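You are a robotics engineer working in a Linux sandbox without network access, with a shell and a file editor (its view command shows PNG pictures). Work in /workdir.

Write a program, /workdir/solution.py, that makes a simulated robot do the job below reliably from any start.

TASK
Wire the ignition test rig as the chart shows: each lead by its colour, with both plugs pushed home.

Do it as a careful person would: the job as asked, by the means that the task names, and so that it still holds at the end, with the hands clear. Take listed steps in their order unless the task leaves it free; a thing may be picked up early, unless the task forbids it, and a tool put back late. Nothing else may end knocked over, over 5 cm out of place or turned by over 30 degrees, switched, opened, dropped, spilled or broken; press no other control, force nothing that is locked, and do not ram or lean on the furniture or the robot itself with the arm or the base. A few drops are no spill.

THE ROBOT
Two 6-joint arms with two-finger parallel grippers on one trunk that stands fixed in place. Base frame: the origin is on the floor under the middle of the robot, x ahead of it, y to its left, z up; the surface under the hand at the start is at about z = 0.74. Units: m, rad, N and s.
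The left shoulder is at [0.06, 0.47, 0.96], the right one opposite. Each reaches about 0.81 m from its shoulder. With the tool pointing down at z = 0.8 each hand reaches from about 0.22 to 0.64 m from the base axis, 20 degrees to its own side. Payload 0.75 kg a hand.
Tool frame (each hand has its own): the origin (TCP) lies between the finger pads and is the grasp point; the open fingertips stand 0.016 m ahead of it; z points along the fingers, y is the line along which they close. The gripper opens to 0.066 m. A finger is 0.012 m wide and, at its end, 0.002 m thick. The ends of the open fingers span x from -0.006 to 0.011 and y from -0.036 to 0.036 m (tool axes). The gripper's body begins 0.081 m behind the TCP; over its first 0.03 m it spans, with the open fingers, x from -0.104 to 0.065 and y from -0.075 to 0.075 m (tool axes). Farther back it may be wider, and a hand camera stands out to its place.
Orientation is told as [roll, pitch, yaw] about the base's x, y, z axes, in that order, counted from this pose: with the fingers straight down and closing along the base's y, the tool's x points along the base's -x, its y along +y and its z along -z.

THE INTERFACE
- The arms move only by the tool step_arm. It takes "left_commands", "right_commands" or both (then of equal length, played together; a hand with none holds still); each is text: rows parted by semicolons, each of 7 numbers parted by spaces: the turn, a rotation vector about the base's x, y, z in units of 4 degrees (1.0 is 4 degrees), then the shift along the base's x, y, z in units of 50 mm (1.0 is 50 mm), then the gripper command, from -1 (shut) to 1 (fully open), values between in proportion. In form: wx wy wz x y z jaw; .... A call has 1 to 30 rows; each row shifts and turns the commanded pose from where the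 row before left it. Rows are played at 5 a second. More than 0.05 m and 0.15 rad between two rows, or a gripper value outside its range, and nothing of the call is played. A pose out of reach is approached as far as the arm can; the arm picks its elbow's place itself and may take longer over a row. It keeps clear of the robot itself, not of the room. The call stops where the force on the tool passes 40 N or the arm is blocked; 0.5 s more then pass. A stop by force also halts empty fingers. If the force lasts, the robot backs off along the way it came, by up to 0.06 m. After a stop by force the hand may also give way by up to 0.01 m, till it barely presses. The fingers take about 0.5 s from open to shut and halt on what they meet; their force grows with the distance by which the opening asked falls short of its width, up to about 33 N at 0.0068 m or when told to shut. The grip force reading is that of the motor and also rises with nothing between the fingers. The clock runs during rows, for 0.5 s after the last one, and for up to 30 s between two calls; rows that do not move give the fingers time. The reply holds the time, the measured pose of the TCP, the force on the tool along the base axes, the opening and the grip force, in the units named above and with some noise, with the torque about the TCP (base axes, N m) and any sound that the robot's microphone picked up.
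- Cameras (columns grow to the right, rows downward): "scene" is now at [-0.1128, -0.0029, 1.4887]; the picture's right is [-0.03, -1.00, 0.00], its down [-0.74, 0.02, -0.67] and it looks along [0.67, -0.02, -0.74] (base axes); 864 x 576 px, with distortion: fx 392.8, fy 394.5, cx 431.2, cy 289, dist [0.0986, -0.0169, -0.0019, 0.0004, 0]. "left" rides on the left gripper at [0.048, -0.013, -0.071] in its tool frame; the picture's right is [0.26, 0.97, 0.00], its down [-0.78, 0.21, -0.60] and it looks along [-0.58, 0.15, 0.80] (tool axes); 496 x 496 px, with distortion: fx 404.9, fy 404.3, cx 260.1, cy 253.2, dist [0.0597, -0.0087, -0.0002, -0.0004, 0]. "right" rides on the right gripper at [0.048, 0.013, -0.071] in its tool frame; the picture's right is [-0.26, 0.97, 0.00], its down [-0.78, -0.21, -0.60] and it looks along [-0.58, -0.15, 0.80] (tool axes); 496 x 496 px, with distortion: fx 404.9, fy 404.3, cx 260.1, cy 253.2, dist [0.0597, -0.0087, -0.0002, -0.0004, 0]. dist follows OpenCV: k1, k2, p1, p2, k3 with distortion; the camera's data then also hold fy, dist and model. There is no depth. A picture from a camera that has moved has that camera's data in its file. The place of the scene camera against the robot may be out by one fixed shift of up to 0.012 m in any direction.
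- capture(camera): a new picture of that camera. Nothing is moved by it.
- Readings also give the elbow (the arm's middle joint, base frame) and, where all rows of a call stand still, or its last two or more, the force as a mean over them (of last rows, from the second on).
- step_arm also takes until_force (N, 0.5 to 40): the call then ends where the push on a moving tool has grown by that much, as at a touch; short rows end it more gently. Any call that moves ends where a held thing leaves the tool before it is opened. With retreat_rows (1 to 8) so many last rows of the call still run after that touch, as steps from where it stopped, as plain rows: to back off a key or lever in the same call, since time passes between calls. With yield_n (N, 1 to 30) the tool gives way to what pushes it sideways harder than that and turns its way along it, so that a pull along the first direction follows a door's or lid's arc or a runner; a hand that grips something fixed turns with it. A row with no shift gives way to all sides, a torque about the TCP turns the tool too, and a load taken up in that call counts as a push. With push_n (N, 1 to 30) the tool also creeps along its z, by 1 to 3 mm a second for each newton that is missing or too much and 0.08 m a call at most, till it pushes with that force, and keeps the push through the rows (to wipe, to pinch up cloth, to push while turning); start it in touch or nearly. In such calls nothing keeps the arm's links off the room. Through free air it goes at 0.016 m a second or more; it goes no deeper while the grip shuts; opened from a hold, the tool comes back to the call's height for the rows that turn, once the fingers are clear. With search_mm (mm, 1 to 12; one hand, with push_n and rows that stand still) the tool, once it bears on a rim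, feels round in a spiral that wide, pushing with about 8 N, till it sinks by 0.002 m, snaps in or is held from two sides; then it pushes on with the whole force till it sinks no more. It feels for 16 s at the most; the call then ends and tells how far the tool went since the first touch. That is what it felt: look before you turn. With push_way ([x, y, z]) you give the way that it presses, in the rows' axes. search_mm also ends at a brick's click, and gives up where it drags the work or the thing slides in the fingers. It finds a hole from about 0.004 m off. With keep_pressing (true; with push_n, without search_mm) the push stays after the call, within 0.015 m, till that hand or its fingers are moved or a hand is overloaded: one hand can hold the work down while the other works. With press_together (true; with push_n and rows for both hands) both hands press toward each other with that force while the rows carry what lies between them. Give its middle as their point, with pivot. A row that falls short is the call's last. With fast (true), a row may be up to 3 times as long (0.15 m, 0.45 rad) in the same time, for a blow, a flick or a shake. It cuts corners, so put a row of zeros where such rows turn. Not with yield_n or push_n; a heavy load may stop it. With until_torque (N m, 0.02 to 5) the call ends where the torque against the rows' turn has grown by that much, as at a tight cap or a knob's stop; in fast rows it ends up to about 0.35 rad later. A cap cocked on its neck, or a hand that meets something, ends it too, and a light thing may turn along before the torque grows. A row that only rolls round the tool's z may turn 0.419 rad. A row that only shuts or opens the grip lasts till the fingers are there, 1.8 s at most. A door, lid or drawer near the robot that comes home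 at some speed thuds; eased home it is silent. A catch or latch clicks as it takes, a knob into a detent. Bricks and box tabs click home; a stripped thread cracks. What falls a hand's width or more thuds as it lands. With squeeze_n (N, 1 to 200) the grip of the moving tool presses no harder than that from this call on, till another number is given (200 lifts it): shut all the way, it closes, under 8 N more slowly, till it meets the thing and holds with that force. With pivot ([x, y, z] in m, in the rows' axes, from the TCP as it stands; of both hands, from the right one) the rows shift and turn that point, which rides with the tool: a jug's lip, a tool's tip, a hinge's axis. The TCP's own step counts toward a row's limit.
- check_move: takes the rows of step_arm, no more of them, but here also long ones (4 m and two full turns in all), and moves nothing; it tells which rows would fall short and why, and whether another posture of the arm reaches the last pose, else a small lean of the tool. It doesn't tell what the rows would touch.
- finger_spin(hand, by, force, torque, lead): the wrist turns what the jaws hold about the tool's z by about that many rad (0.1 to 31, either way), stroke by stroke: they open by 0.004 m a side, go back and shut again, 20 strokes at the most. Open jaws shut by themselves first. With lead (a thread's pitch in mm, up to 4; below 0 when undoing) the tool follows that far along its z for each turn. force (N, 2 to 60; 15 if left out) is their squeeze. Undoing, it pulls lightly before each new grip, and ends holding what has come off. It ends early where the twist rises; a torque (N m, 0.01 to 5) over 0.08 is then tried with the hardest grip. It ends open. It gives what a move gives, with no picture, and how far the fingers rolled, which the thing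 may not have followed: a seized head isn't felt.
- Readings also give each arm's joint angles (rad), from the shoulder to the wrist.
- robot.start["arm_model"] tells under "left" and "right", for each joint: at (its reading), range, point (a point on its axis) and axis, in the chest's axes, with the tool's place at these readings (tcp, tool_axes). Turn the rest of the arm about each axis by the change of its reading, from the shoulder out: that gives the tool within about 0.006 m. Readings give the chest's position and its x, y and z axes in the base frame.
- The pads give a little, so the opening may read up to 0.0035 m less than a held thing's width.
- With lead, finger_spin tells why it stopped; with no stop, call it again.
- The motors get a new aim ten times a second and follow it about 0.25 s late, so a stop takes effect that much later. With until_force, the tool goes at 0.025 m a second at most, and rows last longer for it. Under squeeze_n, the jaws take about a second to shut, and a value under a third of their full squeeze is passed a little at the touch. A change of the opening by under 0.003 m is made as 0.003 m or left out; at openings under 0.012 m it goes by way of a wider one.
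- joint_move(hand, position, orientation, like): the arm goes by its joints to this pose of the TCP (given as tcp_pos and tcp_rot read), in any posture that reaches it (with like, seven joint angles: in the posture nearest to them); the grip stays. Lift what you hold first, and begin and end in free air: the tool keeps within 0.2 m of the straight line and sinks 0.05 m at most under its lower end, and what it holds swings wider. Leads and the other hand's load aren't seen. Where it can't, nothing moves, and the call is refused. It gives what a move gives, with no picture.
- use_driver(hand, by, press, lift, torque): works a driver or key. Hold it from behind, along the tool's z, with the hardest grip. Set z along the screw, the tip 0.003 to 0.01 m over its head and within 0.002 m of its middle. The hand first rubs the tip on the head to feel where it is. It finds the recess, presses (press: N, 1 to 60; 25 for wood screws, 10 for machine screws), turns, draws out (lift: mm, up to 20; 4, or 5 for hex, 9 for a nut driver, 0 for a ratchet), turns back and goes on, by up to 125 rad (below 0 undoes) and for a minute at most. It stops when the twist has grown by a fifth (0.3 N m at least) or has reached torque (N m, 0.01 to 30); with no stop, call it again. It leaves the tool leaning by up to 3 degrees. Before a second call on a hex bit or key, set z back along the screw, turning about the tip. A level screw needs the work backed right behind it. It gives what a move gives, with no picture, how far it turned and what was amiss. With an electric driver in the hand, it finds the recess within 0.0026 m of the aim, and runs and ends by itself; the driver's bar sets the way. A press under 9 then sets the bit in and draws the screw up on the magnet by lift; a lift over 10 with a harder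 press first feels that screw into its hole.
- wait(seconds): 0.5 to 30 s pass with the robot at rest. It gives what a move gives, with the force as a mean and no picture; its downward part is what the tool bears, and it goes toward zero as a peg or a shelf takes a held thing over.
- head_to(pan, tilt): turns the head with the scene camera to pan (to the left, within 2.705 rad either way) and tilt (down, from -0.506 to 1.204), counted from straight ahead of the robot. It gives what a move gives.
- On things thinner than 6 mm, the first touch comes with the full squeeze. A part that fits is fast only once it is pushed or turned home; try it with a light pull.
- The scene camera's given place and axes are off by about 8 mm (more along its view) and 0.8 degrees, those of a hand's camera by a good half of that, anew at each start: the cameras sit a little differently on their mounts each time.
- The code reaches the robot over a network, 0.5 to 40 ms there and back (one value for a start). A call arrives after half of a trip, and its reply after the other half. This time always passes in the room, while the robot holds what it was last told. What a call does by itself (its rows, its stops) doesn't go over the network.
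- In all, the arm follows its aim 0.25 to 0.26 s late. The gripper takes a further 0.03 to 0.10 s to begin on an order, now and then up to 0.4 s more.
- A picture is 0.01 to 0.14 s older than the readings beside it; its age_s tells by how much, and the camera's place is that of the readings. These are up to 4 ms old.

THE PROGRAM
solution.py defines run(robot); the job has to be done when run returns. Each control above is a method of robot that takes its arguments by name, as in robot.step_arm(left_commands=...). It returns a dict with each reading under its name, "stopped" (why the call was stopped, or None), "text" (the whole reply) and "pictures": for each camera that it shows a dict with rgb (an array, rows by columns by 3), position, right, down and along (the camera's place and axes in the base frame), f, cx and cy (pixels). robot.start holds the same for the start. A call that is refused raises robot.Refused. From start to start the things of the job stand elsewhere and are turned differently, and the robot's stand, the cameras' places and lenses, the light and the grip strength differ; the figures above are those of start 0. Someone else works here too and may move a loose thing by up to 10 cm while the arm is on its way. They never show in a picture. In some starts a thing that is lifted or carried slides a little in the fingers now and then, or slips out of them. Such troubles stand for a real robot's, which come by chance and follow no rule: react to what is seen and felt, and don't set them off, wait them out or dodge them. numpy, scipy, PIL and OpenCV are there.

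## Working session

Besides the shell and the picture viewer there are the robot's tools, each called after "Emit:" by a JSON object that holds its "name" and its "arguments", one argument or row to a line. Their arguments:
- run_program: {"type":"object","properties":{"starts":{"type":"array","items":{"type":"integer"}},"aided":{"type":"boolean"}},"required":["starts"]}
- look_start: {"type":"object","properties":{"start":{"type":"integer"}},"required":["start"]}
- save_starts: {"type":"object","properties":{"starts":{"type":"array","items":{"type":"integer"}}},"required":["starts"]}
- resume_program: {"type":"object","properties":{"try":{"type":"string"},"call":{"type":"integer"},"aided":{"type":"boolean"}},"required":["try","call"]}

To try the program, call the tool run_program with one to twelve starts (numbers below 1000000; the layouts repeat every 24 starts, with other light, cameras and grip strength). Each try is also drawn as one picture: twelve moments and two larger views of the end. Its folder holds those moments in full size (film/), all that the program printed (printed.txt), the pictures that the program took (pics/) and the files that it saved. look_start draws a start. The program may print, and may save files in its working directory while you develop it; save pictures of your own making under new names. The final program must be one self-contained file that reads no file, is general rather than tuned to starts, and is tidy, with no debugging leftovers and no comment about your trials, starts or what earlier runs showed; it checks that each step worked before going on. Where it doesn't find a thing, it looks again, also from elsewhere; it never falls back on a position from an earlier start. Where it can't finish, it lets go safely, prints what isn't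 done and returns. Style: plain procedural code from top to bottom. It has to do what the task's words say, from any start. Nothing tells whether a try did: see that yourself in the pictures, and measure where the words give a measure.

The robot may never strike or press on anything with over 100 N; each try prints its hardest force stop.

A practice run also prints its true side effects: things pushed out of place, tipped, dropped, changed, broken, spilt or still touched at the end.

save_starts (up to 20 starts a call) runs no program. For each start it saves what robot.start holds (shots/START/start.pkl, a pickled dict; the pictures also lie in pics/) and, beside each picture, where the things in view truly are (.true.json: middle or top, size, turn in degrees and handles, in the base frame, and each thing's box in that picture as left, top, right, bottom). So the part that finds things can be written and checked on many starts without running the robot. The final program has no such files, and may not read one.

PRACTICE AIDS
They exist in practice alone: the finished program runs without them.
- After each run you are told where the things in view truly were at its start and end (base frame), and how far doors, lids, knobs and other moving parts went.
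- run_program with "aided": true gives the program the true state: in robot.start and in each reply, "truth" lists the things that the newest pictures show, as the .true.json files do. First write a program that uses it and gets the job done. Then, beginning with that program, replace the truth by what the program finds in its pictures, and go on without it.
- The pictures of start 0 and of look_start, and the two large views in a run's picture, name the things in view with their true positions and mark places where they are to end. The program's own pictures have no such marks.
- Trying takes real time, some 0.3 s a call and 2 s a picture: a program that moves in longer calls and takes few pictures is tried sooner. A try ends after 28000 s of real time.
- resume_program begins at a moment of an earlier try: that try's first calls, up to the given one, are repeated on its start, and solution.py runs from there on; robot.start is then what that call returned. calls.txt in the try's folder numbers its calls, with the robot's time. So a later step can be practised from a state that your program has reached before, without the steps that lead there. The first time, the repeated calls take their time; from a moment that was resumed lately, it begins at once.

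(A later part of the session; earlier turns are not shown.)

```bash
cd /workdir && cat src/s2.py src/s4.py src/dbg.py
```

```text
# Pictures

def as_view(picture):
    lens = np.array([[picture['f'], 0, picture['cx']], [0, picture.get('fy', picture['f']), picture['cy']], [0, 0, 1.0]])
    rgb = np.asarray(picture['rgb'], np.float32)
    return {'rgb': rgb, 'clear': np.ones(rgb.shape[:2], np.float32), 'eye': np.array(picture['position'], float),
            'axes': np.array([picture['right'], picture['down'], picture['along']], float),
            'lens': lens, 'dist': np.array(picture.get('dist', np.zeros(5)), float)}


def carried(view, place, axes):
    """A view told in a frame with this pose, now told in the outer frame."""
    return dict(view, eye=place + axes @ view['eye'], axes=view['axes'] @ axes.T)


def project(view, points):
    local = (np.asarray(points) - view['eye']) @ view['axes'].T
    depth = np.maximum(local[..., 2], 1e-3)
    x, y = local[..., 0] / depth, local[..., 1] / depth
    k1, k2, p1, p2, k3 = view['dist']
    r2 = np.minimum(x * x + y * y, 3.5)
    gain = 1 + r2 * (k1 + r2 * (k2 + r2 * k3))
    u = x * gain + 2 * p1 * x * y + p2 * (r2 + 2 * x * x)
    v = y * gain + p1 * (r2 + 2 * y * y) + 2 * p2 * x * y
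    lens = view['lens']
    return np.stack([lens[0, 0] * u + lens[0, 2], lens[1, 1] * v + lens[1, 2]], -1)


def sample(image, pixels):
    grid = np.asarray(pixels, np.float32)
    return cv2.remap(image, grid[..., 0], grid[..., 1], cv2.INTER_LINEAR, borderMode=cv2.BORDER_REPLICATE)


def visible(view, pixels):
    rows, columns = view['clear'].shape
    inside = np.all((pixels >= 3) & (pixels <= np.array([columns, rows]) - 4), axis=-1)
    return inside & (sample(view['clear'], np.clip(pixels, 0, columns).reshape(-1, pixels.shape[-2], 2)).reshape(inside.shape) > 0.5)


def covered(view, *bodies):
    """The view with what lies behind these convex bodies marked as hidden."""
    clear = view['clear'].copy()
    for corners in bodies:
        cv2.fillConvexPoly(clear, cv2.convexHull(np.clip(project(view, corners), -5000, 5000).astype(np.int32)), 0)
    return dict(view, clear=clear)


def finger_corners(side, opening, length, margin=0.0):
    """Corners of the tapering end of one finger."""
    corners = []
    for back in (-margin, length):
        for x, y in itertools.product((FINGER_FRONT - 0.361 * back - margin, FINGER_REAR + 0.2 * back + margin),
                                      (0.09 * max(back, 0) - margin, 0.0024 + 0.433 * back + margin)):
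            corners.append([x, side * (opening / 2 + y), FINGER_END - back])
    return np.array(corners)


def tool_look(bot, hand):
    """A picture of a hand's camera, told in the tool's frame."""
    view = as_view(bot['robot'].capture(camera=hand)['pictures'][hand])
    bot['calls'] += 1  #D
    place, axes = read_pose(bot, hand)
    return carried(view, bot['mount'][hand] - place @ axes, axes.T)


def without_fingers(view, opening):
    return covered(view, *(finger_corners(side, opening, 0.055, 0.0007) for side in (1, -1)))


def hand_look(bot, hand):
    return carried(without_fingers(tool_look(bot, hand), width(bot, hand)), *pose(bot, hand))


def head_look(bot):
    for hand in SIDE:
        park(bot, hand)
    bot['calls'] += 1  #D
    return carried(as_view(bot['robot'].capture(camera='scene')['pictures']['scene']), *bot['head'])


def flat_view(view, centre, axes, halves, cell):
    """The picture laid on a plane spanned by two axes: the grid of places, their colours, and which are seen."""
    a, b = np.meshgrid(*(np.arange(-half, half, cell) for half in halves), indexing='ij')
    grid = centre + a[..., None] * axes[0] + b[..., None] * axes[1]
    pixels = project(view, grid)
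    return grid, sample(view['rgb'], pixels), visible(view, pixels)


def hue_and_saturation(rgb):
    level = rgb.mean(-1) + 0.05
    a = (rgb[..., 0] - (rgb[..., 1] + rgb[..., 2]) / 2) / level
    b = (rgb[..., 1] - rgb[..., 2]) * 0.866 / level
    return np.degrees(np.arctan2(b, a)), np.hypot(a, b)


def annulus(inner, outer, cell, extent=0.012):
    half = int(extent / cell)
    r = np.hypot(*np.mgrid[-half:half + 1, -half:half + 1]) * cell
    inside = ramp(np.minimum(r - inner, outer - r), -cell / 2, cell / 2)
    return (inside / inside.sum()).astype(np.float32)


def filtered(image, kernel):
    return cv2.filter2D(image.astype(np.float32), -1, kernel, borderType=cv2.BORDER_CONSTANT)


def outward(view, points, inner):
    """Pixels of outline points and the normals there, given the points with their neighbours, and points inside."""
    pixels = project(view, points[0])
    normals = unit(project(view, points[1]) - pixels)[:, ::-1] * [1, -1]
    return pixels, normals * np.sign(((pixels - project(view, inner)) * normals).sum(-1))[:, None]


def find_edges(image, pixels, normals, reach, contrast):
    """The best edge along each normal within reach, and its strength."""
    steps = np.arange(-reach - 2, reach + 2.01, 0.5)
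    lines = pixels[:, None] + normals[:, None] * steps[:, None]
    sideways = normals[:, None, ::-1] * [1.0, -1.0]
    profiles = sum(sample(image, lines + k * sideways) for k in (-1, 0, 1)) / 3
    strength = contrast(profiles[:, :-4], profiles[:, 4:])
    slope = np.linalg.norm(profiles[:, 4:] - profiles[:, :-4], axis=-1)
    steps = steps[2:-2]
    peak = np.zeros(strength.shape, bool)
    peak[:, 1:-1] = (slope[:, 1:-1] >= slope[:, :-2]) & (slope[:, 1:-1] > slope[:, 2:])
    best = np.clip((strength * peak * (1 - 0.4 * (steps / (reach + 1)) ** 2)).argmax(1), 1, len(steps) - 2)
    rows = np.arange(len(pixels))
    a, b, c = (slope[rows, best + k] for k in (-1, 0, 1))
    offset = steps[best] + 0.25 * np.clip((a - c) / np.minimum(a - 2 * b + c, -1e-6), -1, 1)
    return pixels + normals * offset[:, None], np.maximum(strength[rows, best], 0) * peak[rows, best]


def any_step(inside, outside):
    return np.linalg.norm(outside - inside, axis=-1) / (inside.mean(-1) + outside.mean(-1) + 20)


def brass_to_white(inside, outside):
    return (outside.min(-1) - inside.min(-1)) / (outside.min(-1) + 0.1) * ramp(hue_and_saturation(inside)[1], 0.1, 0.25)


# Finding plugs

def colour_maps(rgb, seen, cell):
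    """How much each place of a view of the table looks like each lead."""
    rgb = np.where(seen[..., None], rgb / (np.median(rgb[seen], axis=0) + 1), 1).astype(np.float32)
    hue, saturation = hue_and_saturation(rgb)
    maps = {}
    for colour, centre in HUES.items():
        strength = saturation * ramp(np.abs((hue - centre + 180) % 360 - 180), 32, 18)
        full = np.clip(np.sort(strength, axis=None)[-int(1e-4 / cell ** 2)], 0.45, 1.2)
        maps[colour] = ramp(strength, 0.1, 0.85 * full)
    level = cv2.GaussianBlur(rgb.max(-1), (0, 0), 0.0006 / cell)
    disc = cv2.getStructuringElement(cv2.MORPH_ELLIPSE, (int(0.022 / cell) | 1,) * 2)
    ground = cv2.morphologyEx(np.minimum(level, 1.15), cv2.MORPH_CLOSE, disc)
    maps['black'] = ramp(level / (ground + 0.01), 0.85, 0.5) * ramp(saturation, 0.4, 0.25) * ramp(ground, 0.45, 0.65)
    return maps


def plug_template(yaw, cell):
    half = int(0.04 / cell)
    dx, dy = np.mgrid[-half:half + 1, -half:half + 1] * cell
    s = dx * np.cos(yaw) + dy * np.sin(yaw)
    t = np.abs(dy * np.cos(yaw) - dx * np.sin(yaw))

    def patch(s0, s1, t0, t1):
        inside = ramp(np.minimum(s - s0, s1 - s), -cell / 2, cell / 2) * ramp(np.minimum(t - t0, t1 - t), -cell / 2, cell / 2)
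        return inside / inside.sum()

    return (0.7 * patch(-0.013, 0.013, 0.002, 0.0055) + 0.3 * patch(-0.036, -0.013, -1, 0.0025)
            - 0.4 * patch(-0.02, 0.014, 0.008, 0.012) - 0.3 * patch(0.017, 0.036, 0.002, 0.007)
            - 0.2 * patch(0.028, 0.038, -1, 0.004) - 0.3 * patch(-0.034, -0.018, 0.0055, 0.008)).astype(np.float32)


def plug_candidates(member, grid, cell, count):
    """The places in a colour map that look most like a lying plug, best first."""
    yaws = np.radians(np.arange(-180, 180, 7.5))
    scores = np.array([filtered(member, plug_template(yaw, cell)) for yaw in yaws])
    best, which = scores.max(0), scores.argmax(0)
    found = []
    while len(found) < count and best.max() > 0.2:
        spot = np.unravel_index(best.argmax(), best.shape)
        found.append({'place': grid[spot], 'yaw': yaws[which[spot]], 'score': float(best[spot])})
        offset, way = grid - grid[spot], heading(yaws[which[spot]])
        best[np.linalg.norm(offset - np.clip(offset @ way, -0.025, 0.012)[..., None] * way, axis=-1) < 0.011] = 0
    return found


def table_maps(bot, view, centre, halves, cell):
    """Colour maps of the table before the rig, without the plugs that are home."""
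    axes = level_axes(bot['rig']['yaw'])
    box = np.array(list(itertools.product((-0.04, 0.0), (-0.008, 0.008), (-0.008, 0.008)))) @ axes
    view = covered(view, *(socket_place(bot['rig'], number) + box for number in bot['home']))
    grid, rgb, seen = flat_view(view, np.r_[centre[:2], LYING], np.eye(3), halves, cell)
    seen &= (grid - bot['rig']['centre']) @ axes[0] < -0.004
    seen[0, 0] = True
    return grid, colour_maps(rgb, seen, cell)


def plug_axis(state):
    """A plug's state is its middle, its yaw and its pitch."""
    return np.cos(state[4]) * heading(state[3]) + np.sin(state[4]) * UP


def plug_outline(view, state):
    """Outline points of a plug with their neighbours, points inside them, and which of them its own barrel leaves in sight."""
    axis = plug_axis(state)
    to_eye = view['eye'] - state[:3]
    facing = to_eye - axis * (to_eye @ axis)
    distance = np.linalg.norm(facing)
    facing = facing / distance
    across = np.cross(axis, facing)
    flip = 0.0 if to_eye @ axis < 0 else np.pi
    rows = []
    for side in (1, -1):
        for s0, s1, r0, r1, count in ((REAR + 0.002, FRONT - 0.002, BARREL, BARREL, 12), (TAIL + 0.001, REAR - 0.003, 0.0028, 0.0038, 6),
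                                      (TIP - 0.007, TIP - 0.002, PIN, PIN, 4)):
            flare = (r1 - r0) / (s1 - s0)
            s, r = np.linspace(s0, s1, count), np.linspace(r0, r1, count)
            graze = side * np.arccos(np.clip((r + flare * (to_eye @ axis - s)) / distance, -1, 1))
            rows += list(np.c_[s, r, graze, s + 0.0002, r + 0.0002 * flare, graze, s])
    rim = BARREL - 0.0003
    rows += [(FRONT, rim, a, FRONT, rim, a + 0.02, FRONT - 0.004) for a in flip + np.linspace(-1.0, 1.0, 9)]
    rows += [(REAR, rim, a, REAR, rim, a + 0.02, REAR + 0.004) for a in flip + np.array([-2.1, -1.9, 1.9, 2.1])]
    rows = np.array(rows)
    points = [state[:3] + np.outer(s, axis) + np.outer(r * np.cos(a), facing) + np.outer(r * np.sin(a), across)
              for s, r, a in (rows[:, :3].T, rows[:, 3:6].T)]
    end = state[:3] + (TIP - PIN) * axis
    sight = unit(view['eye'] - end)
    onward = unit(axis - sight * (axis @ sight))
    angles = np.linspace(-0.8, 0.8, 7)
    dome = [end + PIN * (np.outer(np.cos(a), onward) + np.outer(np.sin(a), across)) for a in (angles, angles + 0.02)]
    inner = np.vstack([state[:3] + np.outer(rows[:, 6], axis), np.tile(end, (len(angles), 1))])
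    points = np.concatenate([points, dome], axis=1)
    beyond, back = (points[0] - state[:3]) @ axis - FRONT, points[0] - view['eye']
    crossing = points[0] - back * (beyond / np.maximum(back @ axis, 1e-6))[:, None] - state[:3] - FRONT * axis
    return points, inner, (beyond < 0.001) | (np.linalg.norm(crossing, axis=1) > BARREL + 0.0003)


def fit_plug(view, start, expected, spread, reaches):
    """Fits a plug's outline to the edges in a picture, held near an expected state; gives the share of the outline found."""
    state, steps = np.array(start, float), np.array([1e-5] * 3 + [1e-3] * 2)
    for reach in reaches:
        points, inner, shown = plug_outline(view, state)
        pixels, normals = outward(view, points, inner)
        edges, strength = find_edges(view['rgb'], pixels, normals, reach, any_step)
        shown &= visible(view, pixels)
        weight = ramp(strength, 0.03, 0.1) * shown

        def misses(s):
            return np.r_[((project(view, plug_outline(view, s)[0][0]) - edges) * normals).sum(1) * weight, 0.3 * (s - expected) / spread]

        for _ in range(4):
            now = misses(state)
            trust = np.r_[1 / np.hypot(1, now[:-5] / max(0.4, reach / 6)), np.ones(5)]
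            slopes = np.array([misses(state + step) - now for step in np.diag(steps)]).T
            state = state - steps * np.linalg.lstsq(slopes * trust[:, None], now * trust, rcond=None)[0]
    return state, np.sum((np.abs(misses(state)[:-5]) < 0.8) & (weight > 0.3)) / max(shown.sum(), 20)


def likeness(view, spot):
    """How much each pixel of a hand's picture looks like each lead, against the table round a spot."""
    _, ground, seen = flat_view(view, np.r_[spot[:2], TABLE], np.eye(3), (0.06, 0.06), 0.003)
    ground = np.median(ground[seen] if seen.any() else view['rgb'].reshape(-1, 3), axis=0)
    rgb = cv2.GaussianBlur(view['rgb'], (0, 0), 1.0) / (ground + 1).astype(np.float32)
    hue, saturation = hue_and_saturation(rgb)
    maps = {colour: ramp(saturation, 0.14, 0.34) * ramp(np.abs((hue - centre + 180) % 360 - 180), 36, 18) for colour, centre in HUES.items()}
    maps['black'] = ramp(saturation, 0.45, 0.25) * ramp(rgb.mean(-1), 0.95, 0.45)
    return maps


def match_plug(view, member, state, turns, shifts, prices, count):
    """The turned and shifted states of a plug that best fit a picture's edges and a map of its colour, with their scores."""
    smooth, scores, states = cv2.GaussianBlur(view['rgb'], (0, 0), 1.5), [], []
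    for turn, price in zip(turns, prices):
        turned = state + np.r_[0, 0, 0, turn]
        points, inner, _ = plug_outline(view, turned)
        along = (points[0] - state[:3]) @ plug_axis(turned)
        body = along < FRONT + 0.001
        normals = outward(view, points, inner)[1][body]
        pixels = project(view, points[0][body] + shifts[:, None])
        edge = ramp(any_step(sample(smooth, pixels - 2 * normals), sample(smooth, pixels + 2 * normals)), 0.02, 0.2)
        inside, outside = (sample(member, pixels + k * normals) for k in (-3, 3))
        fits = (edge * inside + inside - 0.5 * outside - 0.7) * visible(view, pixels)
        scores.append(np.average(fits, 1, np.where(along[body] > FRONT - 0.001, 2, 1)) - price)
        states.append(turned + np.pad(shifts, ((0, 0), (0, 2))))
    scores, states, found = np.concatenate(scores), np.concatenate(states), []
    for _ in range(count):
        found.append((scores.max(), states[scores.argmax()]))
        scores[np.linalg.norm((states - found[-1][1]) / [0.003, 0.003, 0.002, 0.3, 0.15], axis=1) < 1] = -np.inf
    return found


def see_lying(view, member, state, reach):
    """The state of a lying plug that a hand's picture shows within reach of where it is expected, or None."""
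    steps = np.linspace(-reach, reach, 1 + int(2 * reach / 0.0015))
    shifts = np.array(list(itertools.product(steps, steps, [0])))
    yaws = np.arange(-0.15, 0.16, 0.075) if reach < 0.015 else np.arange(-np.pi, np.pi, np.pi / 24)
    prices = [0.05 * np.linalg.norm(shifts, axis=1) / reach + 0.03 * abs(yaw) for yaw in yaws]
    fits = []
    for score, start in match_plug(view, member, state, np.outer(yaws, [1, 0]), shifts, prices, 8):
        state, share = fit_plug(view, start, start, np.array([0.004, 0.004, 0.0015, 0.1, 0.03]), (6, 4, 2, 2))
        fits.append((share + 0.5 * score, state))
    merit, state = max(fits, key=lambda fit: fit[0])
    say('  plug merit %.2f' % merit, mm(state[:3]), state[3:].round(2))  #D
    BOT['seen'] = (merit, state)  #D
    return state if merit > 0.65 else None


def crowding(view, others, state, along, across, heights):
    """How much of two boxes beside a plug's axis a picture shows taken up by other leads."""
    s, t, h = np.meshgrid(np.linspace(*along, 7), np.r_[np.linspace(*across, 4), -np.linspace(*across, 4)], heights)
    pixels = project(view, state[:3] + np.c_[s.ravel(), t.ravel(), h.ravel()] @ level_axes(state[3]))[None]
    return float(np.mean((sample(others, pixels) > 0.7) & visible(view, pixels)))


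def see_gap(view, state, yaw):
    """How far a plug stands out of its socket, by the crescent of brass above it; None if that is not made out."""
    axes, angles = level_axes(yaw), np.linspace(0.7, np.pi - 0.7, 13)
    spokes = np.outer(np.cos(angles), axes[1]) + np.outer(np.sin(angles), UP)

    def arcs(centres, radius, contrast):
        inside, outside = (sample(view['rgb'], project(view, centres[:, None] + (radius + step) * spokes)) for step in (-0.0005, 0.0005))
        return np.maximum(contrast(inside, outside), 0).mean(1)

    shifts = np.array(list(itertools.product(np.arange(-0.005, 0.016, 0.0002), np.arange(-0.002, 0.0021, 0.0004), [0])))
    centres = state[:3] + FRONT * plug_axis(state) + shifts @ axes
    rims = arcs(centres, RING, brass_to_white)
    gaps = np.arange(0, 0.012, 0.0002)
    noses = arcs(centres[rims.argmax()] - np.outer(gaps, axes[0]), BARREL + 0.0003, any_step)
    say('  gap', mm(gaps[noses.argmax()]), 'rim %.2f nose %.2f' % (rims.max(), noses.max()))  #D
    return gaps[noses.argmax()] if rims.max() > 0.3 and noses.max() > 0.1 else None


def see_held(view, member, grip, opening):
    """Refits the plug between the fingers; the view and the state are told in the frame of the grip."""
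    frame = attitude(0, grip['lean'], 0)
    view = covered(view, finger_corners(np.sign(view['eye'][1]), opening + 0.001, 0.055, 0.0006) @ frame.T)
    shifts = np.array(list(itertools.product(np.arange(-0.009, 0.0091, 0.0005), [-0.0005, 0, 0.0005], np.arange(-0.005, 0.0051, 0.0005))))
    pitches = np.arange(-0.4, 0.41, 0.04)
    prices = [0.012 * np.hypot(np.linalg.norm(shifts / [0.003, 0.001, 0.0015], axis=1), pitch / 0.06) for pitch in pitches]
    start = match_plug(view, member, grip['state'], np.outer(pitches, [0, 1]), shifts, prices, 1)[0][1]
    return fit_plug(view, start, grip['state'], np.array([0.004, 0.0004, 0.002, 0.015, 0.06]), (4, 3, 2, 2))




RESUME = None
LOG = []
def mm(v):
    return np.round(np.asarray(v) * 1000, 1).tolist()
BOT = {}
def say(*a, level=1):
    line = '[%d] ' % BOT['b']['calls'] + ' '.join(str(x) for x in a)
    with open('log.txt', 'a') as f: f.write(line + '\n')
def note_sounds(bot, hand):
    r = bot['reading']
    extra = [l for l in r['text'].split('\n') if l.strip() and not l.startswith(('left', 'right', 'chest', 'head', 'time', 'stops so far'))]
    if r['stopped']: say('STOP', hand, r['stopped'], mm(pose(bot, hand)[0]), r[hand + '_force'])
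    elif extra: say('   text', extra)
def restore(bot):
    BOT['b'] = bot; bot['calls'] = 0
    if RESUME:
        bot.update(pickle.load(open(RESUME, 'rb')) if isinstance(RESUME, str) else pickle.loads(RESUME))
        bot['pushes'] = {}
        return True
def summary(bot):
    print('jobs', bot['jobs'], 'failed', len(bot['failed']), 'calls', bot['calls'])
def checkpoint(bot):
    pickle.dump({k: v for k, v in bot.items() if k not in ('robot', 'reading')}, open('state%04d.pkl' % bot['calls'], 'wb'))
def sketch(bot, view, state, tag, extra=None):
    pickle.dump((dict(view, rgb=view['rgb'].astype(np.uint8), clear=view['clear'].astype(np.uint8), extra=extra), state), open('v%04d_%s_%d.pkl' % (bot['calls'], tag, len(os.listdir('.'))), 'wb'))
def sketch_table(bot, table):
    view = table['view']
    pickle.dump((dict(view, rgb=view['rgb'].astype(np.uint8), clear=None), table['plugs'], bot['rig'], set(bot['home']), bot['reading'].get('truth')), open('t%04d.pkl' % bot['calls'], 'wb'))
def tell_truth(bot, hand, grip, number):
    if 'truth' not in bot['reading']: return
    r = bot['robot'].wait(seconds=0.5); bot['calls'] += 1
    middle = tool_point(bot, hand, held_point(grip, 0))
    things = [t for t in r.get('truth', []) if 'plug' in t['name']]
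    if things:
        t = min(things, key=lambda t: np.linalg.norm(t['centre'] - middle))
        axis = pose(bot, hand)[1] @ unit(held_point(grip, 1) - held_point(grip, 0))
        say('  truth', mm(t['centre']), '-believed', mm(t['centre'] - middle), 'yaw', t['yaw'] + 90, round(np.degrees(np.arctan2(axis[1], axis[0])), 1), 'tilt', t['tilt'], round(np.degrees(np.arcsin(axis[2])), 1), t.get('foot_top_z'))
```

```bash
cd /workdir && cat dev/res.sh dev/lg.sh; dev/res.sh 024 2>&1 | cut -c1-220
```

```text
#!/bin/bash
# res.sh run-prefix : short account of each try
for d in /workdir/runs/$1*; do echo "== $(basename $d)"; grep -E "JOB|SETBACK|STOP|pushed|INSPECT|gap |no grasp|plug merit|shut|touched \[" $d/log.txt | python3 -c "
import sys,re
out=[];insp=[]
for l in sys.stdin:
    n=l.split(']')[0][1:]; w=l.split()
    if 'JOB' in l: out.append('\n %s %s%s%s%s'%(n,w[2][:3],w[3],w[4][0],' relay' if 'relay' in l else ''))
    elif 'INSPECT' in l: out.append(('\n %s I'%n if not out[-1].startswith((' g','\n %s I'%n)) and ' I' not in ''.join(out[-3:]) else ' I')+w[2])
    elif ' gap ' in l: out.append(' g%s'%w[2] if float(w[2])>0.5 else '')
    elif 'merit' in l: out.append(' m%s'%w[3] if float(w[3])<0.85 else '')
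    elif 'shut' in l: out.append(' w%s'%w[2] if not 0.0095<float(w[2])<0.011 else '')
    elif 'touched' in l: out.append(' T')
    elif 'pushed' in l: out.append(' %s/%s%s'%(w[2],w[4],'*' if w[6]=='True' else ''))
    elif 'STOP' in l: out.append(' STOP@%s'%n)
    elif 'SETBACK' in l: out.append(' FAIL')
    elif 'no grasp' in l: out.append(' nograsp')
print(''.join(out).replace('\n',' |'))
"; done
#!/bin/bash
# lg.sh run first last [all]
f=$(ls -d /workdir/runs/$1* | head -1)/log.txt
awk -v a=${2:-0} -v b=${3:-99999} '{n=substr($1,2)+0; if(n>=a&&n<=b)print}' $f | grep -v "stops so far" | sed 's/np.float64//g; s/, /,/g' | { if [ -z "$4" ]; then grep -vE "creep|push [0-9]|option|  fit |heard: snap"; else cat; fi; } | cut -c1-${W:-200}
== 024_start12
 | 37 yel3l T 22/12.1* | 102 yel2l T STOP@160 28/10.8 28/12.6* | 181 gre0l STOP@203 STOP@205 FAIL | 210 blu6r T 18/12.5* | 271 blu5r T 20/12.2* | 335 bla9r T 28/11.0 16/12.4* | 408 bla8r T 8/0.3 T 8/0.3 T 8/-0.1 T 8/0.1 
== 024_start24
 | 37 bla9r T 8/1.1 T 22/11.8* | 127 bla8r T 28/10.7 26/12.9* | 206 blu6r T 24/12.3* | 269 blu5r T 18/12.1* | 334 yel3l T 16/12.1* | 399 yel2l m0.42 FAIL | 406 yel2l m0.45 FAIL | 414 yel2l m0.46 FAIL | 420 yel2l T 22/11.
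== 024_start33
 | 37 gre0l T 28/8.7 28/9.0 FAIL | 133 gre0l T 12/3.0 T 26/12.1* | 232 gre1l T STOP@295 28/7.8 28/8.4 FAIL | 329 gre1l T 28/7.7 28/8.6 FAIL | 425 gre1l T 20/11.8* | 489 yel3l T STOP@551 28/10.6 18/11.4* | 567 yel2l w0.01
== 024_start7
 | 37 blu6r T 20/12.0* | 104 blu5r T STOP@163 22/9.7 12/10.9* | 176 red7r T 20/12.1* | 236 red4r w0.0114 T 8/-0.4 T STOP@335 20/5.7 STOP@345 20/5.9 FAIL | 363 red4l w0.0 FAIL | 383 bla9r T 12/2.8 T 28/11.6* | 483 bla8r T
```

```bash
cd /workdir && dev/res.sh 024 2>&1 | fold -w 220; cat src/s3.py
```

```text
== 024_start12
 | 37 yel3l T 22/12.1* | 102 yel2l T STOP@160 28/10.8 28/12.6* | 181 gre0l STOP@203 STOP@205 FAIL | 210 blu6r T 18/12.5* | 271 blu5r T 20/12.2* | 335 bla9r T 28/11.0 16/12.4* | 408 bla8r T 8/0.3 T 8/0.3 T 8/-0.1 T 8/0.1 
FAIL | 568 bla8r T 8/0.1 T 8/1.2 T 8/0.3 T 8/-0.0 FAIL | 724 red4r T 20/12.2* | 788 red7r T 20/12.2* | 848 gre1l T 26/12.1* | 914 gre0l T 28/9.6 28/10.4 STOP@993 STOP@994 STOP@995 STOP@996 FAIL | 1001 gre0l m0.78 nograsp
 FAIL | 1009 gre0l w0.0073 T 8/0.2 T 8/0.4 T 8/0.6 T 8/1.1 FAIL | 1177 gre0l T 28/8.5 28/9.6 STOP@1252 STOP@1253 STOP@1254 STOP@1255 FAIL | 1260 gre0l m0.74 nograsp FAIL | 1268 bla8r m0.74 T 8/1.4 T 8/0.4 T 8/0.1 T 8/0.3
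 FAIL | 1436 bla8r T 28/7.1 28/7.7 FAIL | 1522 bla8r m0.73 T 8/0.2 T 8/0.9 T 8/0.2 T 8/0.4 FAIL | 1679 bla8r m0.74 T 8/0.0 T 8/-0.2 T 8/0.8 T 8/0.1 FAIL | 1834 gre0l m0.72 nograsp FAIL | 1840 gre0l nograsp FAIL | 1846 bl
a8r T 8/0.2 T 8/-0.1 T 8/0.1 T 8/-0.0 FAIL | 2009 bla8r T 26/12.3* | 2071 gre0l m0.67 nograsp FAIL | 2078 I1 I2 m0.33 I3 m0.35 I4 g1.2 STOP@2116 22/8.4 | 2122 I5 I6 I7 g1.4 22/8.5 | 2156 I8 m0.81 I9 g0.8 I1 I4 I5 I6 I7 I
8 I9 g0.6
== 024_start24
 | 37 bla9r T 8/1.1 T 22/11.8* | 127 bla8r T 28/10.7 26/12.9* | 206 blu6r T 24/12.3* | 269 blu5r T 18/12.1* | 334 yel3l T 16/12.1* | 399 yel2l m0.42 FAIL | 406 yel2l m0.45 FAIL | 414 yel2l m0.46 FAIL | 420 yel2l T 22/11.
9* | 486 gre0l T 28/10.1 18/12.0* | 564 gre1l T 22/12.0* | 632 red4r STOP@655 STOP@658 FAIL | 664 red7r T 24/12.5* | 730 red4r T 20/12.4* | 796 I0 I1 I2 I3 I4 I5 I6 g1.8 22/10.4 | 844 I7 I8 m0.05 I9 m0.01 | 853 bla9r m0.
58 FAIL | 862 bla9r m0.58 FAIL | 870 bla8r T 20/12.1* | 937 bla9r m0.76 m0.80 T 28/13.6 28/14.5 FAIL | 1030 bla9r T 28/8.4 28/8.6 FAIL | 1119 bla9r T 26/12.2* | 1184 I0 I1 I2 I3 I4 I5 I6 g0.6 I7 I8 I9
== 024_start33
 | 37 gre0l T 28/8.7 28/9.0 FAIL | 133 gre0l T 12/3.0 T 26/12.1* | 232 gre1l T STOP@295 28/7.8 28/8.4 FAIL | 329 gre1l T 28/7.7 28/8.6 FAIL | 425 gre1l T 20/11.8* | 489 yel3l T STOP@551 28/10.6 18/11.4* | 567 yel2l w0.01
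22 T 8/0.1 T 8/0.0 T 8/0.3 FAIL | 686 yel2l T 28/10.3 28/12.6* | 771 bla9r T 18/12.3* | 832 bla8r T 20/12.4* | 896 blu6r T 18/11.1* | 959 blu5l T STOP@1022 22/12.1* | 1028 red4r relay | 1071 red4l T 20/12.4* | 1137 red7r
 T 18/12.2* | 1203 I0 I1 m-0.09 I2 I3 I4 I5 I6 I7 I8 I9 | 1233 gre1l relay m0.37 FAIL | 1240 gre1l relay m0.50 FAIL | 1250 gre1l m0.38 FAIL | 1256 gre1l relay m0.60 FAIL | 1265 gre1l m0.54 FAIL | 1273 gre1l m0.49 FAIL | 
1279 gre1l m0.39 FAIL | 1285 gre1l relay m0.50 FAIL | 1294 gre1l m0.47 FAIL | 1300 gre1l relay m0.60 FAIL | 1310 gre1l m0.47 FAIL | 1316 I0 I2 I3 I4 I5 I6 g0.6 I7 I8 I9
== 024_start7
 | 37 blu6r T 20/12.0* | 104 blu5r T STOP@163 22/9.7 12/10.9* | 176 red7r T 20/12.1* | 236 red4r w0.0114 T 8/-0.4 T STOP@335 20/5.7 STOP@345 20/5.9 FAIL | 363 red4l w0.0 FAIL | 383 bla9r T 12/2.8 T 28/11.6* | 483 bla8r T
 26/11.3* | 552 gre0l T 24/12.0* | 616 gre1l T 22/12.6* | 674 yel3l T 22/12.3* | 739 yel2l T 28/11.8* | 800 red4r T 14/11.9* | 863 I0 I1 I2 I3 I4 I5 g1.2 STOP@903 22/8.2 | 909 I6 g2.6 22/10.6 | 940 I7 I8 I9 m0.81 I0 I1 I
2 I3 I4 I5 I6 I7 I8 I9
# Finding the rig and calibrating the cameras and arms on it

def socket_place(rig, number):
    return rig['centre'] + ROW[number] * heading(rig['yaw'] + np.pi / 2)


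def find_row(view):
    """The row of brass sockets in a head picture: how well it matches, its centre, its yaw and its apparent scale."""
    cell = 0.002
    grid, rgb, seen = flat_view(view, np.array([0.53, 0.0, SOCKET_HEIGHT]), np.eye(3), (0.19, 0.56), cell)
    rgb = rgb / np.median(rgb[seen], axis=0)
    level = np.log(rgb.min(-1) + 0.05)
    warm = np.log(rgb[..., 0] + 0.05) - np.log(rgb[..., 2] + 0.05)
    spot, around = annulus(-1, 0.006, cell, 0.02), annulus(0.010, 0.016, cell, 0.02)
    spots = np.sqrt(ramp(filtered(level, around - spot), 0.05, 0.6) * ramp(filtered(warm, spot - around), 0, 0.25))
    spots = cv2.GaussianBlur(spots * ramp(filtered(level, around), -0.3, 0) * seen, (0, 0), 1)
    padded = np.pad(spots, 170)
    best = (-1, None, None, None)
    for yaw, scale in itertools.product(np.arange(-0.25, 0.25, 0.008), np.arange(0.96, 1.041, 0.005)):
        shifts = 170 + np.round(np.outer(ROW * scale / cell, level_axes(yaw)[1, :2])).astype(int)
        total = sum(padded[i:i + spots.shape[0], j:j + spots.shape[1]] for i, j in shifts) / len(ROW)
        if total.max() > best[0]:
            best = (total.max(), grid[np.unravel_index(total.argmax(), total.shape)], yaw, scale)
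    return best


def fit_mount(view, opening):
    """How far a hand's camera sits from its told place, by the edges of the fingers in its picture."""
    points, ahead, inner = [], [], []
    for side in (1, -1):
        face = side * (opening / 2 + 0.0002)
        front, rear = np.array([FINGER_FRONT, face, FINGER_END]), np.array([FINGER_REAR, face, FINGER_END])
        for corner, way, lengths in ((front, [-0.361, side * 0.099, -1], np.linspace(0.001, 0.03, 16)),
                                     (front, [1, 0, 0], np.linspace(0.0015, 0.0085, 10)),
                                     (rear + [0, side * 0.0022, 0], [0.2, side * 0.433, -1], np.linspace(0.001, 0.025, 16))):
            points += list(corner + np.outer(lengths, way))
            ahead += list(corner + np.outer(lengths + 0.001, way))
            inner += [(front + rear) / 2 + [0, side * 0.001, -0.015]] * len(lengths)
    points = np.array(points)
    normals = outward(view, (points, np.array(ahead)), np.array(inner))[1]
    grey = cv2.GaussianBlur(view['rgb'].mean(-1), (0, 0), 1.5)
    shifts = np.array(list(itertools.product(np.arange(-0.014, 0.0141, 0.001), repeat=3)))
    pixels = project(view, points - shifts[:, None])
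    inside, outside = sample(grey, pixels - 3 * normals), sample(grey, pixels + 3 * normals)
    step = (outside - inside) / (outside + inside + 10)
    shift = shifts[np.minimum(np.abs(step) + step / 2, 0.15).mean(1).argmax()]
    for reach in (6, 3, 2):
        edges, strength = find_edges(view['rgb'], project(view, points - shift), normals, reach, any_step)
        fit = least_squares(lambda s: ((project(view, points - s) - edges) * normals).sum(1) * ramp(strength, 0.02, 0.08),
                            shift, loss='cauchy', f_scale=0.5, x_scale=0.001)
        shift = fit.x
    return shift, np.mean((np.abs(fit.fun) < 0.8) & (strength > 0.03))


def fit_ring(view, centre, axes, radius, in_plane):
    """Fits the rim of a socket's brass ring, keeping it to its plane if that is known; also gives the share of the rim found."""
    free = axes[1:] if in_plane else axes
    shift = np.zeros(len(free))
    angles = np.linspace(0, 2 * np.pi, 48, endpoint=False)
    rim, next_to = (centre + radius * (np.outer(np.cos(a), axes[1]) + np.outer(np.sin(a), axes[2])) for a in (angles, angles + 0.02))
    for reach in (6, 3, 2):
        pixels, normals = outward(view, (rim + shift @ free, next_to + shift @ free), centre + shift @ free)
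        edges, strength = find_edges(view['rgb'], pixels, normals, reach, brass_to_white)
        weight = ramp(strength, 0.08, 0.18) * visible(view, edges + 2 * normals) * visible(view, edges - 2 * normals)
        fit = least_squares(lambda s: np.r_[((project(view, rim + s @ free) - edges) * normals).sum(1) * weight, s * [20, 100, 100][-len(s):]],
                            shift, loss='cauchy', f_scale=0.5, x_scale=0.001)
        shift = fit.x
    return centre + shift @ free, np.mean((np.abs(fit.fun[:len(rim)]) < 0.8) & (weight > 0.5))


def find_rings(view, middle, yaw, halves, radius=RING, in_plane=False):
    """Socket rings on the rig's front near a place, as centres with the share of the rim that was seen."""
    cell, axes = 0.001, level_axes(yaw)
    grid, rgb, seen = flat_view(view, middle, axes[1:], np.array(halves) + 0.012, cell)
    if seen.sum() < 100:
        return []
    level = rgb.min(-1)
    white = np.median(rgb[seen & (level >= np.percentile(level[seen], 80))], axis=0) + 1
    hue, saturation = hue_and_saturation(rgb / white)
    brass = ramp(saturation, 0.2, 0.45) * ramp(np.abs(hue - 40), 24, 14) * seen
    inner, outer = annulus(0.0035, RING - 0.0008, cell), annulus(RING + 0.0012, RING + 0.004, cell)
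    score = filtered(brass, inner - outer) * ramp(filtered((rgb / white).min(-1) * seen, outer) / (filtered(seen, outer) + 0.01), 0.25, 0.45)
    balanced = dict(view, rgb=(view['rgb'] / white).astype(np.float32))
    peaks = grid[(score > 0.2) & (score == ndimage.maximum_filter(score, 21))]
    return [fit_ring(balanced, place, axes, radius, in_plane) for place in peaks]


def survey(bot, hand):
    """Takes pictures of the sockets with one hand from several postures, and finds its camera's place by the fingers in them."""
    side, rig = SIDE[hand], bot['rig']
    set_jaws(bot, hand, FULL_OPENING)
    shots = []
    for along, yaw, lean, roll, distance in SURVEY:
        axes = attitude(rig['yaw'] + yaw * side, lean, roll * side)
        aim = rig['centre'] + along * side * level_axes(rig['yaw'])[1]
        for retreat in np.arange(0, 0.15, 0.01):
            place = aim - distance * axes @ [-0.58, 0.15 * side, 0.8] + retreat * np.array([-0.7, 0.5 * side, 0.3])
            place[2] = max(place[2], 0.815)
            if place[0] < aim[0] - 0.075 and effort(bot, hand, place, axes, 0.6) < 3:
                break
        if travel(bot, hand, place, axes, 0.82, 0.02):
            shots.append({'hand': hand, 'view': tool_look(bot, hand), 'reading': (read_joints(bot, hand), *read_pose(bot, hand))})
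    opening = width(bot, hand)
    park(bot, hand)
    fits = [fit_mount(shot['view'], opening) for shot in shots]
    shift = np.median([shift for shift, share in fits if share > 0.6] or [np.zeros(3)], axis=0)
    say('mount', hand, mm(shift), [round(share, 2) for _, share in fits], mm(np.std([a for a, _ in fits], axis=0)))  #D
    bot['mount'][hand] = bot['mount'][hand] + shift
    return [dict(shot, view=without_fingers(dict(shot['view'], eye=shot['view']['eye'] + shift), opening)) for shot in shots]


def rings_in_shot(bot, shot, least_share):
    """The rings in a survey picture, as seen from the camera in the tool's axes."""
    place, axes = corrected(bot, shot['hand'], *shot['reading'], bot['offsets'][shot['hand']])
    view, rig = carried(shot['view'], place, axes), bot['rig']
    middle = view['eye'] + view['axes'][2] * (rig['centre'][0] - view['eye'][0]) / view['axes'][2, 0]
    rings = find_rings(view, np.r_[middle[:2], SOCKET_HEIGHT], rig['yaw'], (0.15, 0.04))
    return [(centre - view['eye']) @ axes for centre, share in rings if share > least_share]


def calibrate(bot, shots, least_share):
    """Solves the rig's place and each arm's joint offsets from the rings in the survey; True if they agree well."""
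    rings = [rings_in_shot(bot, shot, least_share) for shot in shots]
    owner = np.array([shot['hand'] for shot, seen in zip(shots, rings) for _ in seen])
    if min(np.sum(owner == hand) for hand in SIDE) < 6:
        return False

    def unpack(x):
        rig = {'centre': bot['rig']['centre'] + np.r_[0.015 * x[:2], 0], 'yaw': bot['rig']['yaw'] + 0.02 * x[2]}
        return rig, dict(zip(SIDE, x[3:15].reshape(2, 6) * [0.025, 0.015, 0.015, 0.06, 0.06, 0.06])), dict(zip(SIDE, 1 + 0.03 * x[15:]))

    def misses(x, slide=0.0):
        """For each ring seen and each socket: the miss across the line of sight (mm) and along it (per cent)."""
        rig, offsets, scales = unpack(x)
        sockets = np.array([socket_place(rig, number) for number in range(len(ROW))]) + [0, slide, 0]
        rows = []
        for shot, seen in zip(shots, rings):
            place, axes = corrected(bot, shot['hand'], *shot['reading'], offsets[shot['hand']])
            wanted = (sockets - place) @ axes - shot['view']['eye']
            for ring in seen:
                distance = np.linalg.norm(ring)
                depth = np.linalg.norm(wanted, axis=1) / (distance * scales[shot['hand']]) - 1
                rows.append(np.c_[(unit(wanted) - unit(ring)) * distance * 1000, depth * 100])
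        return np.array(rows)

    # The ring pattern tells which socket is which, once it is slid along the row to its best match for each hand.
    x = np.zeros(17)
    slid = np.array([misses(x, slide) for slide in np.arange(-0.06, 0.061, 0.004)])
    match = np.exp(-0.5 * (np.abs(slid[..., 1]).min(-1) / 10) ** 2)
    table = np.array([slid[match[:, owner == hand].sum(1).argmax(), k] for k, hand in enumerate(owner)])
    for _ in range(3):
        labels = (np.arange(len(owner)), np.linalg.norm(table, axis=-1).argmin(1))
        x = least_squares(lambda x: np.r_[misses(x)[labels].ravel(), x], x, loss='soft_l1', max_nfev=15).x
        table = misses(x)
    errors = np.linalg.norm(table[labels][:, :3], axis=1)
    rig, offsets, scales = unpack(x)
    say('calibration', mm(rig['centre']), 'yaw %.2f' % np.degrees(rig['yaw']), [np.degrees(o).round(1).tolist() for o in offsets.values()], [round(s, 3) for s in scales.values()], 'rings', [int(np.sum(owner == h)) for h in SIDE], 'errors', np.percentile(errors, [50, 90, 100]).round(1))  #D
    if min(np.mean(errors[owner == hand] < 3) for hand in SIDE) < 0.7:
        return False
    bot.update(rig=rig, offsets=offsets, ring={hand: RING * scales[hand] for hand in SIDE})
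    return True


def locate_rig(bot):
    """Finds the rig, calibrates both arms on it and corrects the head camera to match; False if that fails."""
    for pan, tilt in ((0.0, 0.85), (0.05, 0.95), (-0.05, 0.75)):
        bot['reading'] = bot['robot'].head_to(pan=pan, tilt=tilt)
        bot['calls'] += 1  #D
        view = head_look(bot)
        score, centre, yaw, scale = find_row(view)
        say('row', round(score, 2), mm(centre), round(yaw, 3), round(scale, 3))  #D
        if score < 0.45:
            continue
        bot['rig'] = {'centre': centre, 'yaw': yaw}
        shots = survey(bot, 'left') + survey(bot, 'right')
        pickle.dump(([dict(s, view=dict(s['view'], rgb=s['view']['rgb'].astype(np.uint8), clear=s['view']['clear'].astype(np.uint8))) for s in shots], bot['rig'], bot['model']), open('survey.pkl', 'wb'))  #D
        if calibrate(bot, shots, 0.5) and calibrate(bot, shots, 0.75):
            turn = level_axes(bot['rig']['yaw'] - yaw).T
            eye = bot['rig']['centre'] + turn @ (view['eye'] - centre) / scale
            bot['head'] = (eye - turn @ view['eye'], turn)
            return True
    return False
```

```bash
cd /workdir && W=170 dev/lg.sh 024_start33 37 135 all | grep -v -E "creep|option"
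```

```text
[37] JOB green 0 left lean 0.58 roll 0.15 from [494.0,265.5,746.0] yaw 0.00 score 0.78 cost 2.6 
[42]   plug merit 1.39 [491.4,264.8,746.5] [-0.    0.02]
[42]   crowding [(0.07),(0.06),(0.05),(0.04),(0.02),(0.02)] along 2.0 nose False
[47]   plug merit 1.25 [492.1,265.4,746.0] [-0.    0.02]
[59]   shut 0.0103 seen [492.1,265.4,745.0] grasp [494.1,266.1,745.8]
[69]   touched [-3.5,0.1,6.7]
[75]   held share 0.81 [1.5,-0.0,-11.2] [-0.014  0.024] expected [1.2,0.0,-12.0] [ 0.    -0.003]
[75]   ring [([-0.0,-0.3,-0.5],(0.75))]
[76]   truth [522.0,367.0,763.0] -believed [-1.6,2.5,1.1] yaw 1.0 -1.1 tilt 90 1.3 [0.755,0.771]
[84]   at hole [-0.1,1.1,-0.2] pressed 0.0 q [ 0.34  0.56  1.92 -1.12  0.38  1.34]
[85]     push 2 [1.3,0.4,0.8] [-8.5,2.9,2.6] [-0.23,-0.08,-0.24] False
[86]     push 4 [2.3,0.0,0.8] [-12.1,2.9,2.2] [-0.1,-0.02,-0.17] False
[87]     push 6 [3.1,0.2,0.9] [-13.5,3.6,2.0] [-0.2,0.04,-0.19] False
[88]     push 8 [4.5,0.1,1.2] [-8.1,1.2,-1.1] [0.14,0.32,0.24] False
[89]     push 10 [5.0,0.0,1.1] [-12.8,1.8,-1.6] [-0.1,0.26,0.01] False
[90]     push 12 [5.4,-0.3,1.0] [-12.5,0.3,-1.7] [0.11,0.38,0.12] False
[91]     push 14 [5.9,-0.2,1.2] [-15.4,2.3,-4.2] [0.07,0.23,-0.09] False
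[92]     push 16 [6.2,-0.2,1.5] [-16.8,-0.1,-2.4] [0.02,0.37,0.11] False
[93]     push 18 [7.2,-0.2,1.9] [-19.5,1.6,-1.5] [-0.27,0.34,-0.06] False
[94]     push 20 [7.3,-0.3,1.7] [-24.2,0.7,-1.2] [0.28,0.42,0.0] False
[95]     push 22 [7.7,-0.4,1.9] [-25.2,0.6,-1.8] [-0.3,0.42,-0.11] False
[96]     push 24 [7.8,-0.5,2.0] [-31.1,3.9,-2.2] [-0.16,0.24,-0.29] False
[97]     push 26 [8.2,-0.8,2.2] [-26.5,0.8,0.1] [-0.24,0.31,-0.07] False
[98]     push 28 [8.7,-1.1,2.6] [-34.1,3.4,-2.7] [-0.14,0.22,-0.3] False
[98]   pushed 28 depth 8.7 snapped False torque [-0.14,0.22,-0.3]
[100]     push 2 [8.6,-0.1,2.8] [-4.1,-0.3,-2.0] [-0.26,0.03,-0.1] False
[101]     push 4 [8.6,-0.2,2.9] [-6.7,0.0,-3.0] [-0.21,0.17,-0.06] False
[102]     push 6 [8.7,-0.1,2.8] [-10.0,1.9,-1.9] [-0.15,-0.13,-0.17] False
[103]     push 8 [8.6,-0.3,2.8] [-7.5,-0.7,-2.9] [-0.21,0.25,-0.04] False
[104]     push 10 [8.7,-0.2,2.7] [-10.0,-0.2,-2.0] [0.29,0.03,0.08] False
[105]     push 12 [8.7,-0.3,2.7] [-11.9,0.2,-4.5] [0.19,0.22,0.04] False
[106]     push 14 [8.6,-0.4,2.6] [-13.2,-1.0,-4.7] [0.15,0.26,0.19] False
[107]     push 16 [8.6,-0.5,2.6] [-18.4,0.0,-4.0] [0.25,0.34,0.11] False
[108]     push 18 [8.7,-0.5,2.5] [-18.6,-0.6,-4.0] [0.04,0.4,0.19] False
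[109]     push 20 [8.8,-0.6,2.6] [-18.9,-1.5,-5.6] [-0.06,0.55,0.11] False
[110]     push 22 [8.8,-0.6,2.5] [-23.0,1.4,-4.5] [0.18,0.25,-0.01] False
[111]     push 24 [8.8,-0.7,2.5] [-24.6,-0.5,-5.9] [0.23,0.51,0.08] False
[112]     push 26 [8.9,-1.0,2.7] [-26.5,-0.6,-4.4] [0.1,0.6,0.22] False
[113]     push 28 [9.0,-1.0,2.7] [-30.3,1.5,-5.1] [0.28,0.31,0.03] False
[113]   pushed 28 depth 9.0 snapped False torque [0.28,0.31,0.03]
[130] SETBACK
[133] JOB green 0 left lean 0.58 roll 0.15 from [462.5,369.0,746.0] yaw 0.13 score 0.72 cost 0.8 
```

```bash
cd /workdir && ls runs/024_start33 | grep -v -E "^(v|t|state)[0-9]" ; ls runs/024_start33/film; cat dev/vv.py; python3 dev/vv.py 024_start33 held 3 400 1.0 75 171 200 270 367 463 2>&1 | tail -3; grep -E "held share|truth|touched|pushed" runs/024_start33/log.txt | sed 's/np.float64//g' | head -50 | cut -c1-150
```

```text
calls.txt
film
film.png
log.txt
pics
printed.txt
solution.py
survey.pkl
00_0s.png
01_71s.png
02_175s.png
03_315s.png
04_489s.png
05_643s.png
06_876s.png
07_1056s.png
08_1185s.png
09_1227s.png
10_1267s.png
11_1341s.png
import sys,pickle,glob; sys.path.insert(0,'/workdir/dev')
import sol; from sol import *
from util import *
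# vv.py run tag cols size zoom call...
run,tag,cols,size,z=sys.argv[1],sys.argv[2],int(sys.argv[3]),int(sys.argv[4]),float(sys.argv[5])
fs=sorted(glob.glob(f'/workdir/runs/{run}*/v*_{tag}_*.pkl'),key=lambda f:int(f.split('_')[-1][:-4]))
calls=[int(c) for c in sys.argv[6:]]
ims=[];last=None
for f in fs:
    n=int(f.split('/v')[-1][:4])
    if (calls and n not in calls) or n==last: continue
    last=n
    v,s=pickle.load(open(f,'rb')); v['rgb']=v['rgb'].astype(np.float32); v['clear']=v['clear'].astype(np.float32)
    P,I,sh=plug_outline(v,s); px=project(v,P[0])
    g=200/np.percentile(v['rgb'],97)
    im=crop(v,px,size,z,cols=sh&visible(v,px),gain=g*1.2); cv2.putText(im,str(n),(4,14),0,0.5,(0,255,255),1); ims.append(im)
sheet(ims,cols)
[69]   touched [-3.5, 0.1, 6.7]
[75]   held share 0.81 [1.5, -0.0, -11.2] [-0.014  0.024] expected [1.2, 0.0, -12.0] [ 0.    -0.003]
[76]   truth [522.0, 367.0, 763.0] -believed [-1.6, 2.5, 1.1] yaw 1.0 -1.1 tilt 90 1.3 [0.755, 0.771]
[98]   pushed 28 depth 8.7 snapped False torque [-0.14, 0.22, -0.3]
[113]   pushed 28 depth 9.0 snapped False torque [0.28, 0.31, 0.03]
[166]   touched [-3.5, -0.1, 6.0]
[171]   held share 0.82 [-0.8, -0.3, -12.0] [-0.005  0.018] expected [-0.9, 0.0, -13.3] [ 0.    -0.011]
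[172]   truth [522.0, 366.0, 764.0] -believed [-1.5, 2.3, 1.2] yaw 1.0 -1.0 tilt 90 0.8 [0.757, 0.77]
[187]   pushed 12 depth 3.0 snapped False torque [0.14, 0.35, 0.23]
[201]   touched [0.2, -0.3, 6.2]
[204]   held share 0.84 [-1.5, -0.1, -11.5] [-0.009 -0.002] expected [-0.8, -0.3, -12.0] [-0.005  0.018]
[205]   truth [520.0, 368.0, 761.0] -believed [-2.1, 2.7, -1.6] yaw 1.0 -0.7 tilt 88 -1.0 [0.754, 0.769]
[226]   pushed 26 depth 12.1 snapped True torque [-0.13, 0.02, -0.26]
[268]   touched [-1.3, -0.5, 5.7]
[272]   held share 0.82 [1.1, 0.0, -12.7] [-0.014  0.037] expected [1.8, 0.0, -13.5] [0.    0.014]
[273]   truth [521.0, 269.0, 762.0] -believed [-2.4, 1.4, 0.3] yaw 0.0 -1.1 tilt 90 2.1 [0.753, 0.77]
[295]   pushed 28 depth 7.8 snapped False torque [-0.11, -0.32, -0.15]
[309]   pushed 28 depth 8.4 snapped False torque [-0.05, 0.5, 0.07]
[361]   touched [-1.9, -0.8, 8.0]
[366]   held share 0.82 [0.4, 0.0, -12.8] [-0.012 -0.046] expected [0.7, 0.0, -14.8] [0.    0.005]
[367]   truth [522.0, 269.0, 763.0] -believed [-2.1, 1.4, 0.3] yaw -2.0 -1.5 tilt 86 -2.8 [0.754, 0.773]
[390]   pushed 28 depth 7.7 snapped False torque [0.05, 0.53, 0.06]
[405]   pushed 28 depth 8.6 snapped False torque [0.32, 0.54, 0.1]
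[458]   touched [-2.1, -0.3, 6.7]
[462]   held share 0.72 [3.7, -0.2, -11.8] [-0.01 -0.05] expected [3.9, 0.0, -13.4] [0.    0.003]
[463]   truth [520.0, 270.0, 762.0] -believed [-2.9, 1.1, -1.1] yaw -1.0 -0.7 tilt 85 -2.8 [0.753, 0.772]
[482]   pushed 20 depth 11.8 snapped True torque [-0.27, 0.0, -0.1]
[522]   touched [-1.4, -1.8, 8.5]
[527]   held share 0.80 [-2.2, 0.3, -13.2] [-0.007  0.04 ] expected [-1.6, 0.0, -13.5] [0.   0.01]
[528]   truth [521.0, 124.0, 763.0] -believed [-2.7, 0.7, 1.0] yaw 1.0 -0.9 tilt 90 2.1 [0.755, 0.77]
[551]   pushed 28 depth 10.6 snapped False torque [-0.11, -0.25, -0.12]
[560]   pushed 18 depth 11.4 snapped True torque [0.09, 0.18, -0.04]
[599]   touched [-2.8, 0.3, 8.5]
[603]   held share 0.71 [-0.1, -0.1, -14.4] [-0.006 -0.211] expected [0.6, 0.0, -12.2] [ 0.    -0.006]
[604]   truth [520.0, 221.0, 759.0] -believed [-1.5, 0.7, 0.8] yaw -2.0 -1.0 tilt 86 -12.1 [0.751, 0.767]
[616]   pushed 8 depth 0.1 snapped False torque [0.26, 0.18, 0.21]
[628]   touched [-0.0, -1.4, 8.1]
[631]   held share 0.67 [-1.7, 0.1, -18.8] [-0.002 -0.275] expected [-0.1, -0.1, -14.4] [-0.006 -0.211]
[632]   truth [522.0, 221.0, 764.0] -believed [0.6, 0.6, 2.7] yaw -13.0 -0.6 tilt 102 -4.3 [0.751, 0.777]
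[645]   pushed 8 depth 0.0 snapped False torque [-0.08, 0.28, 0.01]
[657]   touched [-0.3, -0.7, 7.0]
[663]   held share 0.63 [-1.5, 0.0, -19.7] [ 0.004 -0.282] expected [-1.7, 0.1, -18.8] [-0.002 -0.275]
[664]   truth [526.0, 219.0, 769.0] -believed [0.6, 1.3, 3.9] yaw -14.0 -0.1 tilt 104 -4.4 [0.755, 0.783]
[678]   pushed 8 depth 0.3 snapped False torque [-0.28, 0.2, -0.12]
[720]   touched [-2.6, -1.6, 6.8]
[725]   held share 0.83 [10.9, 0.1, -12.3] [-0.021  0.051] expected [9.5, 0.0, -12.0] [0.    0.002]
[726]   truth [522.0, 220.0, 763.0] -believed [-2.9, 1.1, 1.7] yaw 1.0 -1.3 tilt 90 2.6 [0.755, 0.771]
[749]   pushed 28 depth 10.3 snapped False torque [0.05, 0.6, 0.06]
[764]   pushed 28 depth 12.6 snapped True torque [0.14, 0.48, 0.04]
[803]   touched [-3.5, 2.3, 7.6]
```

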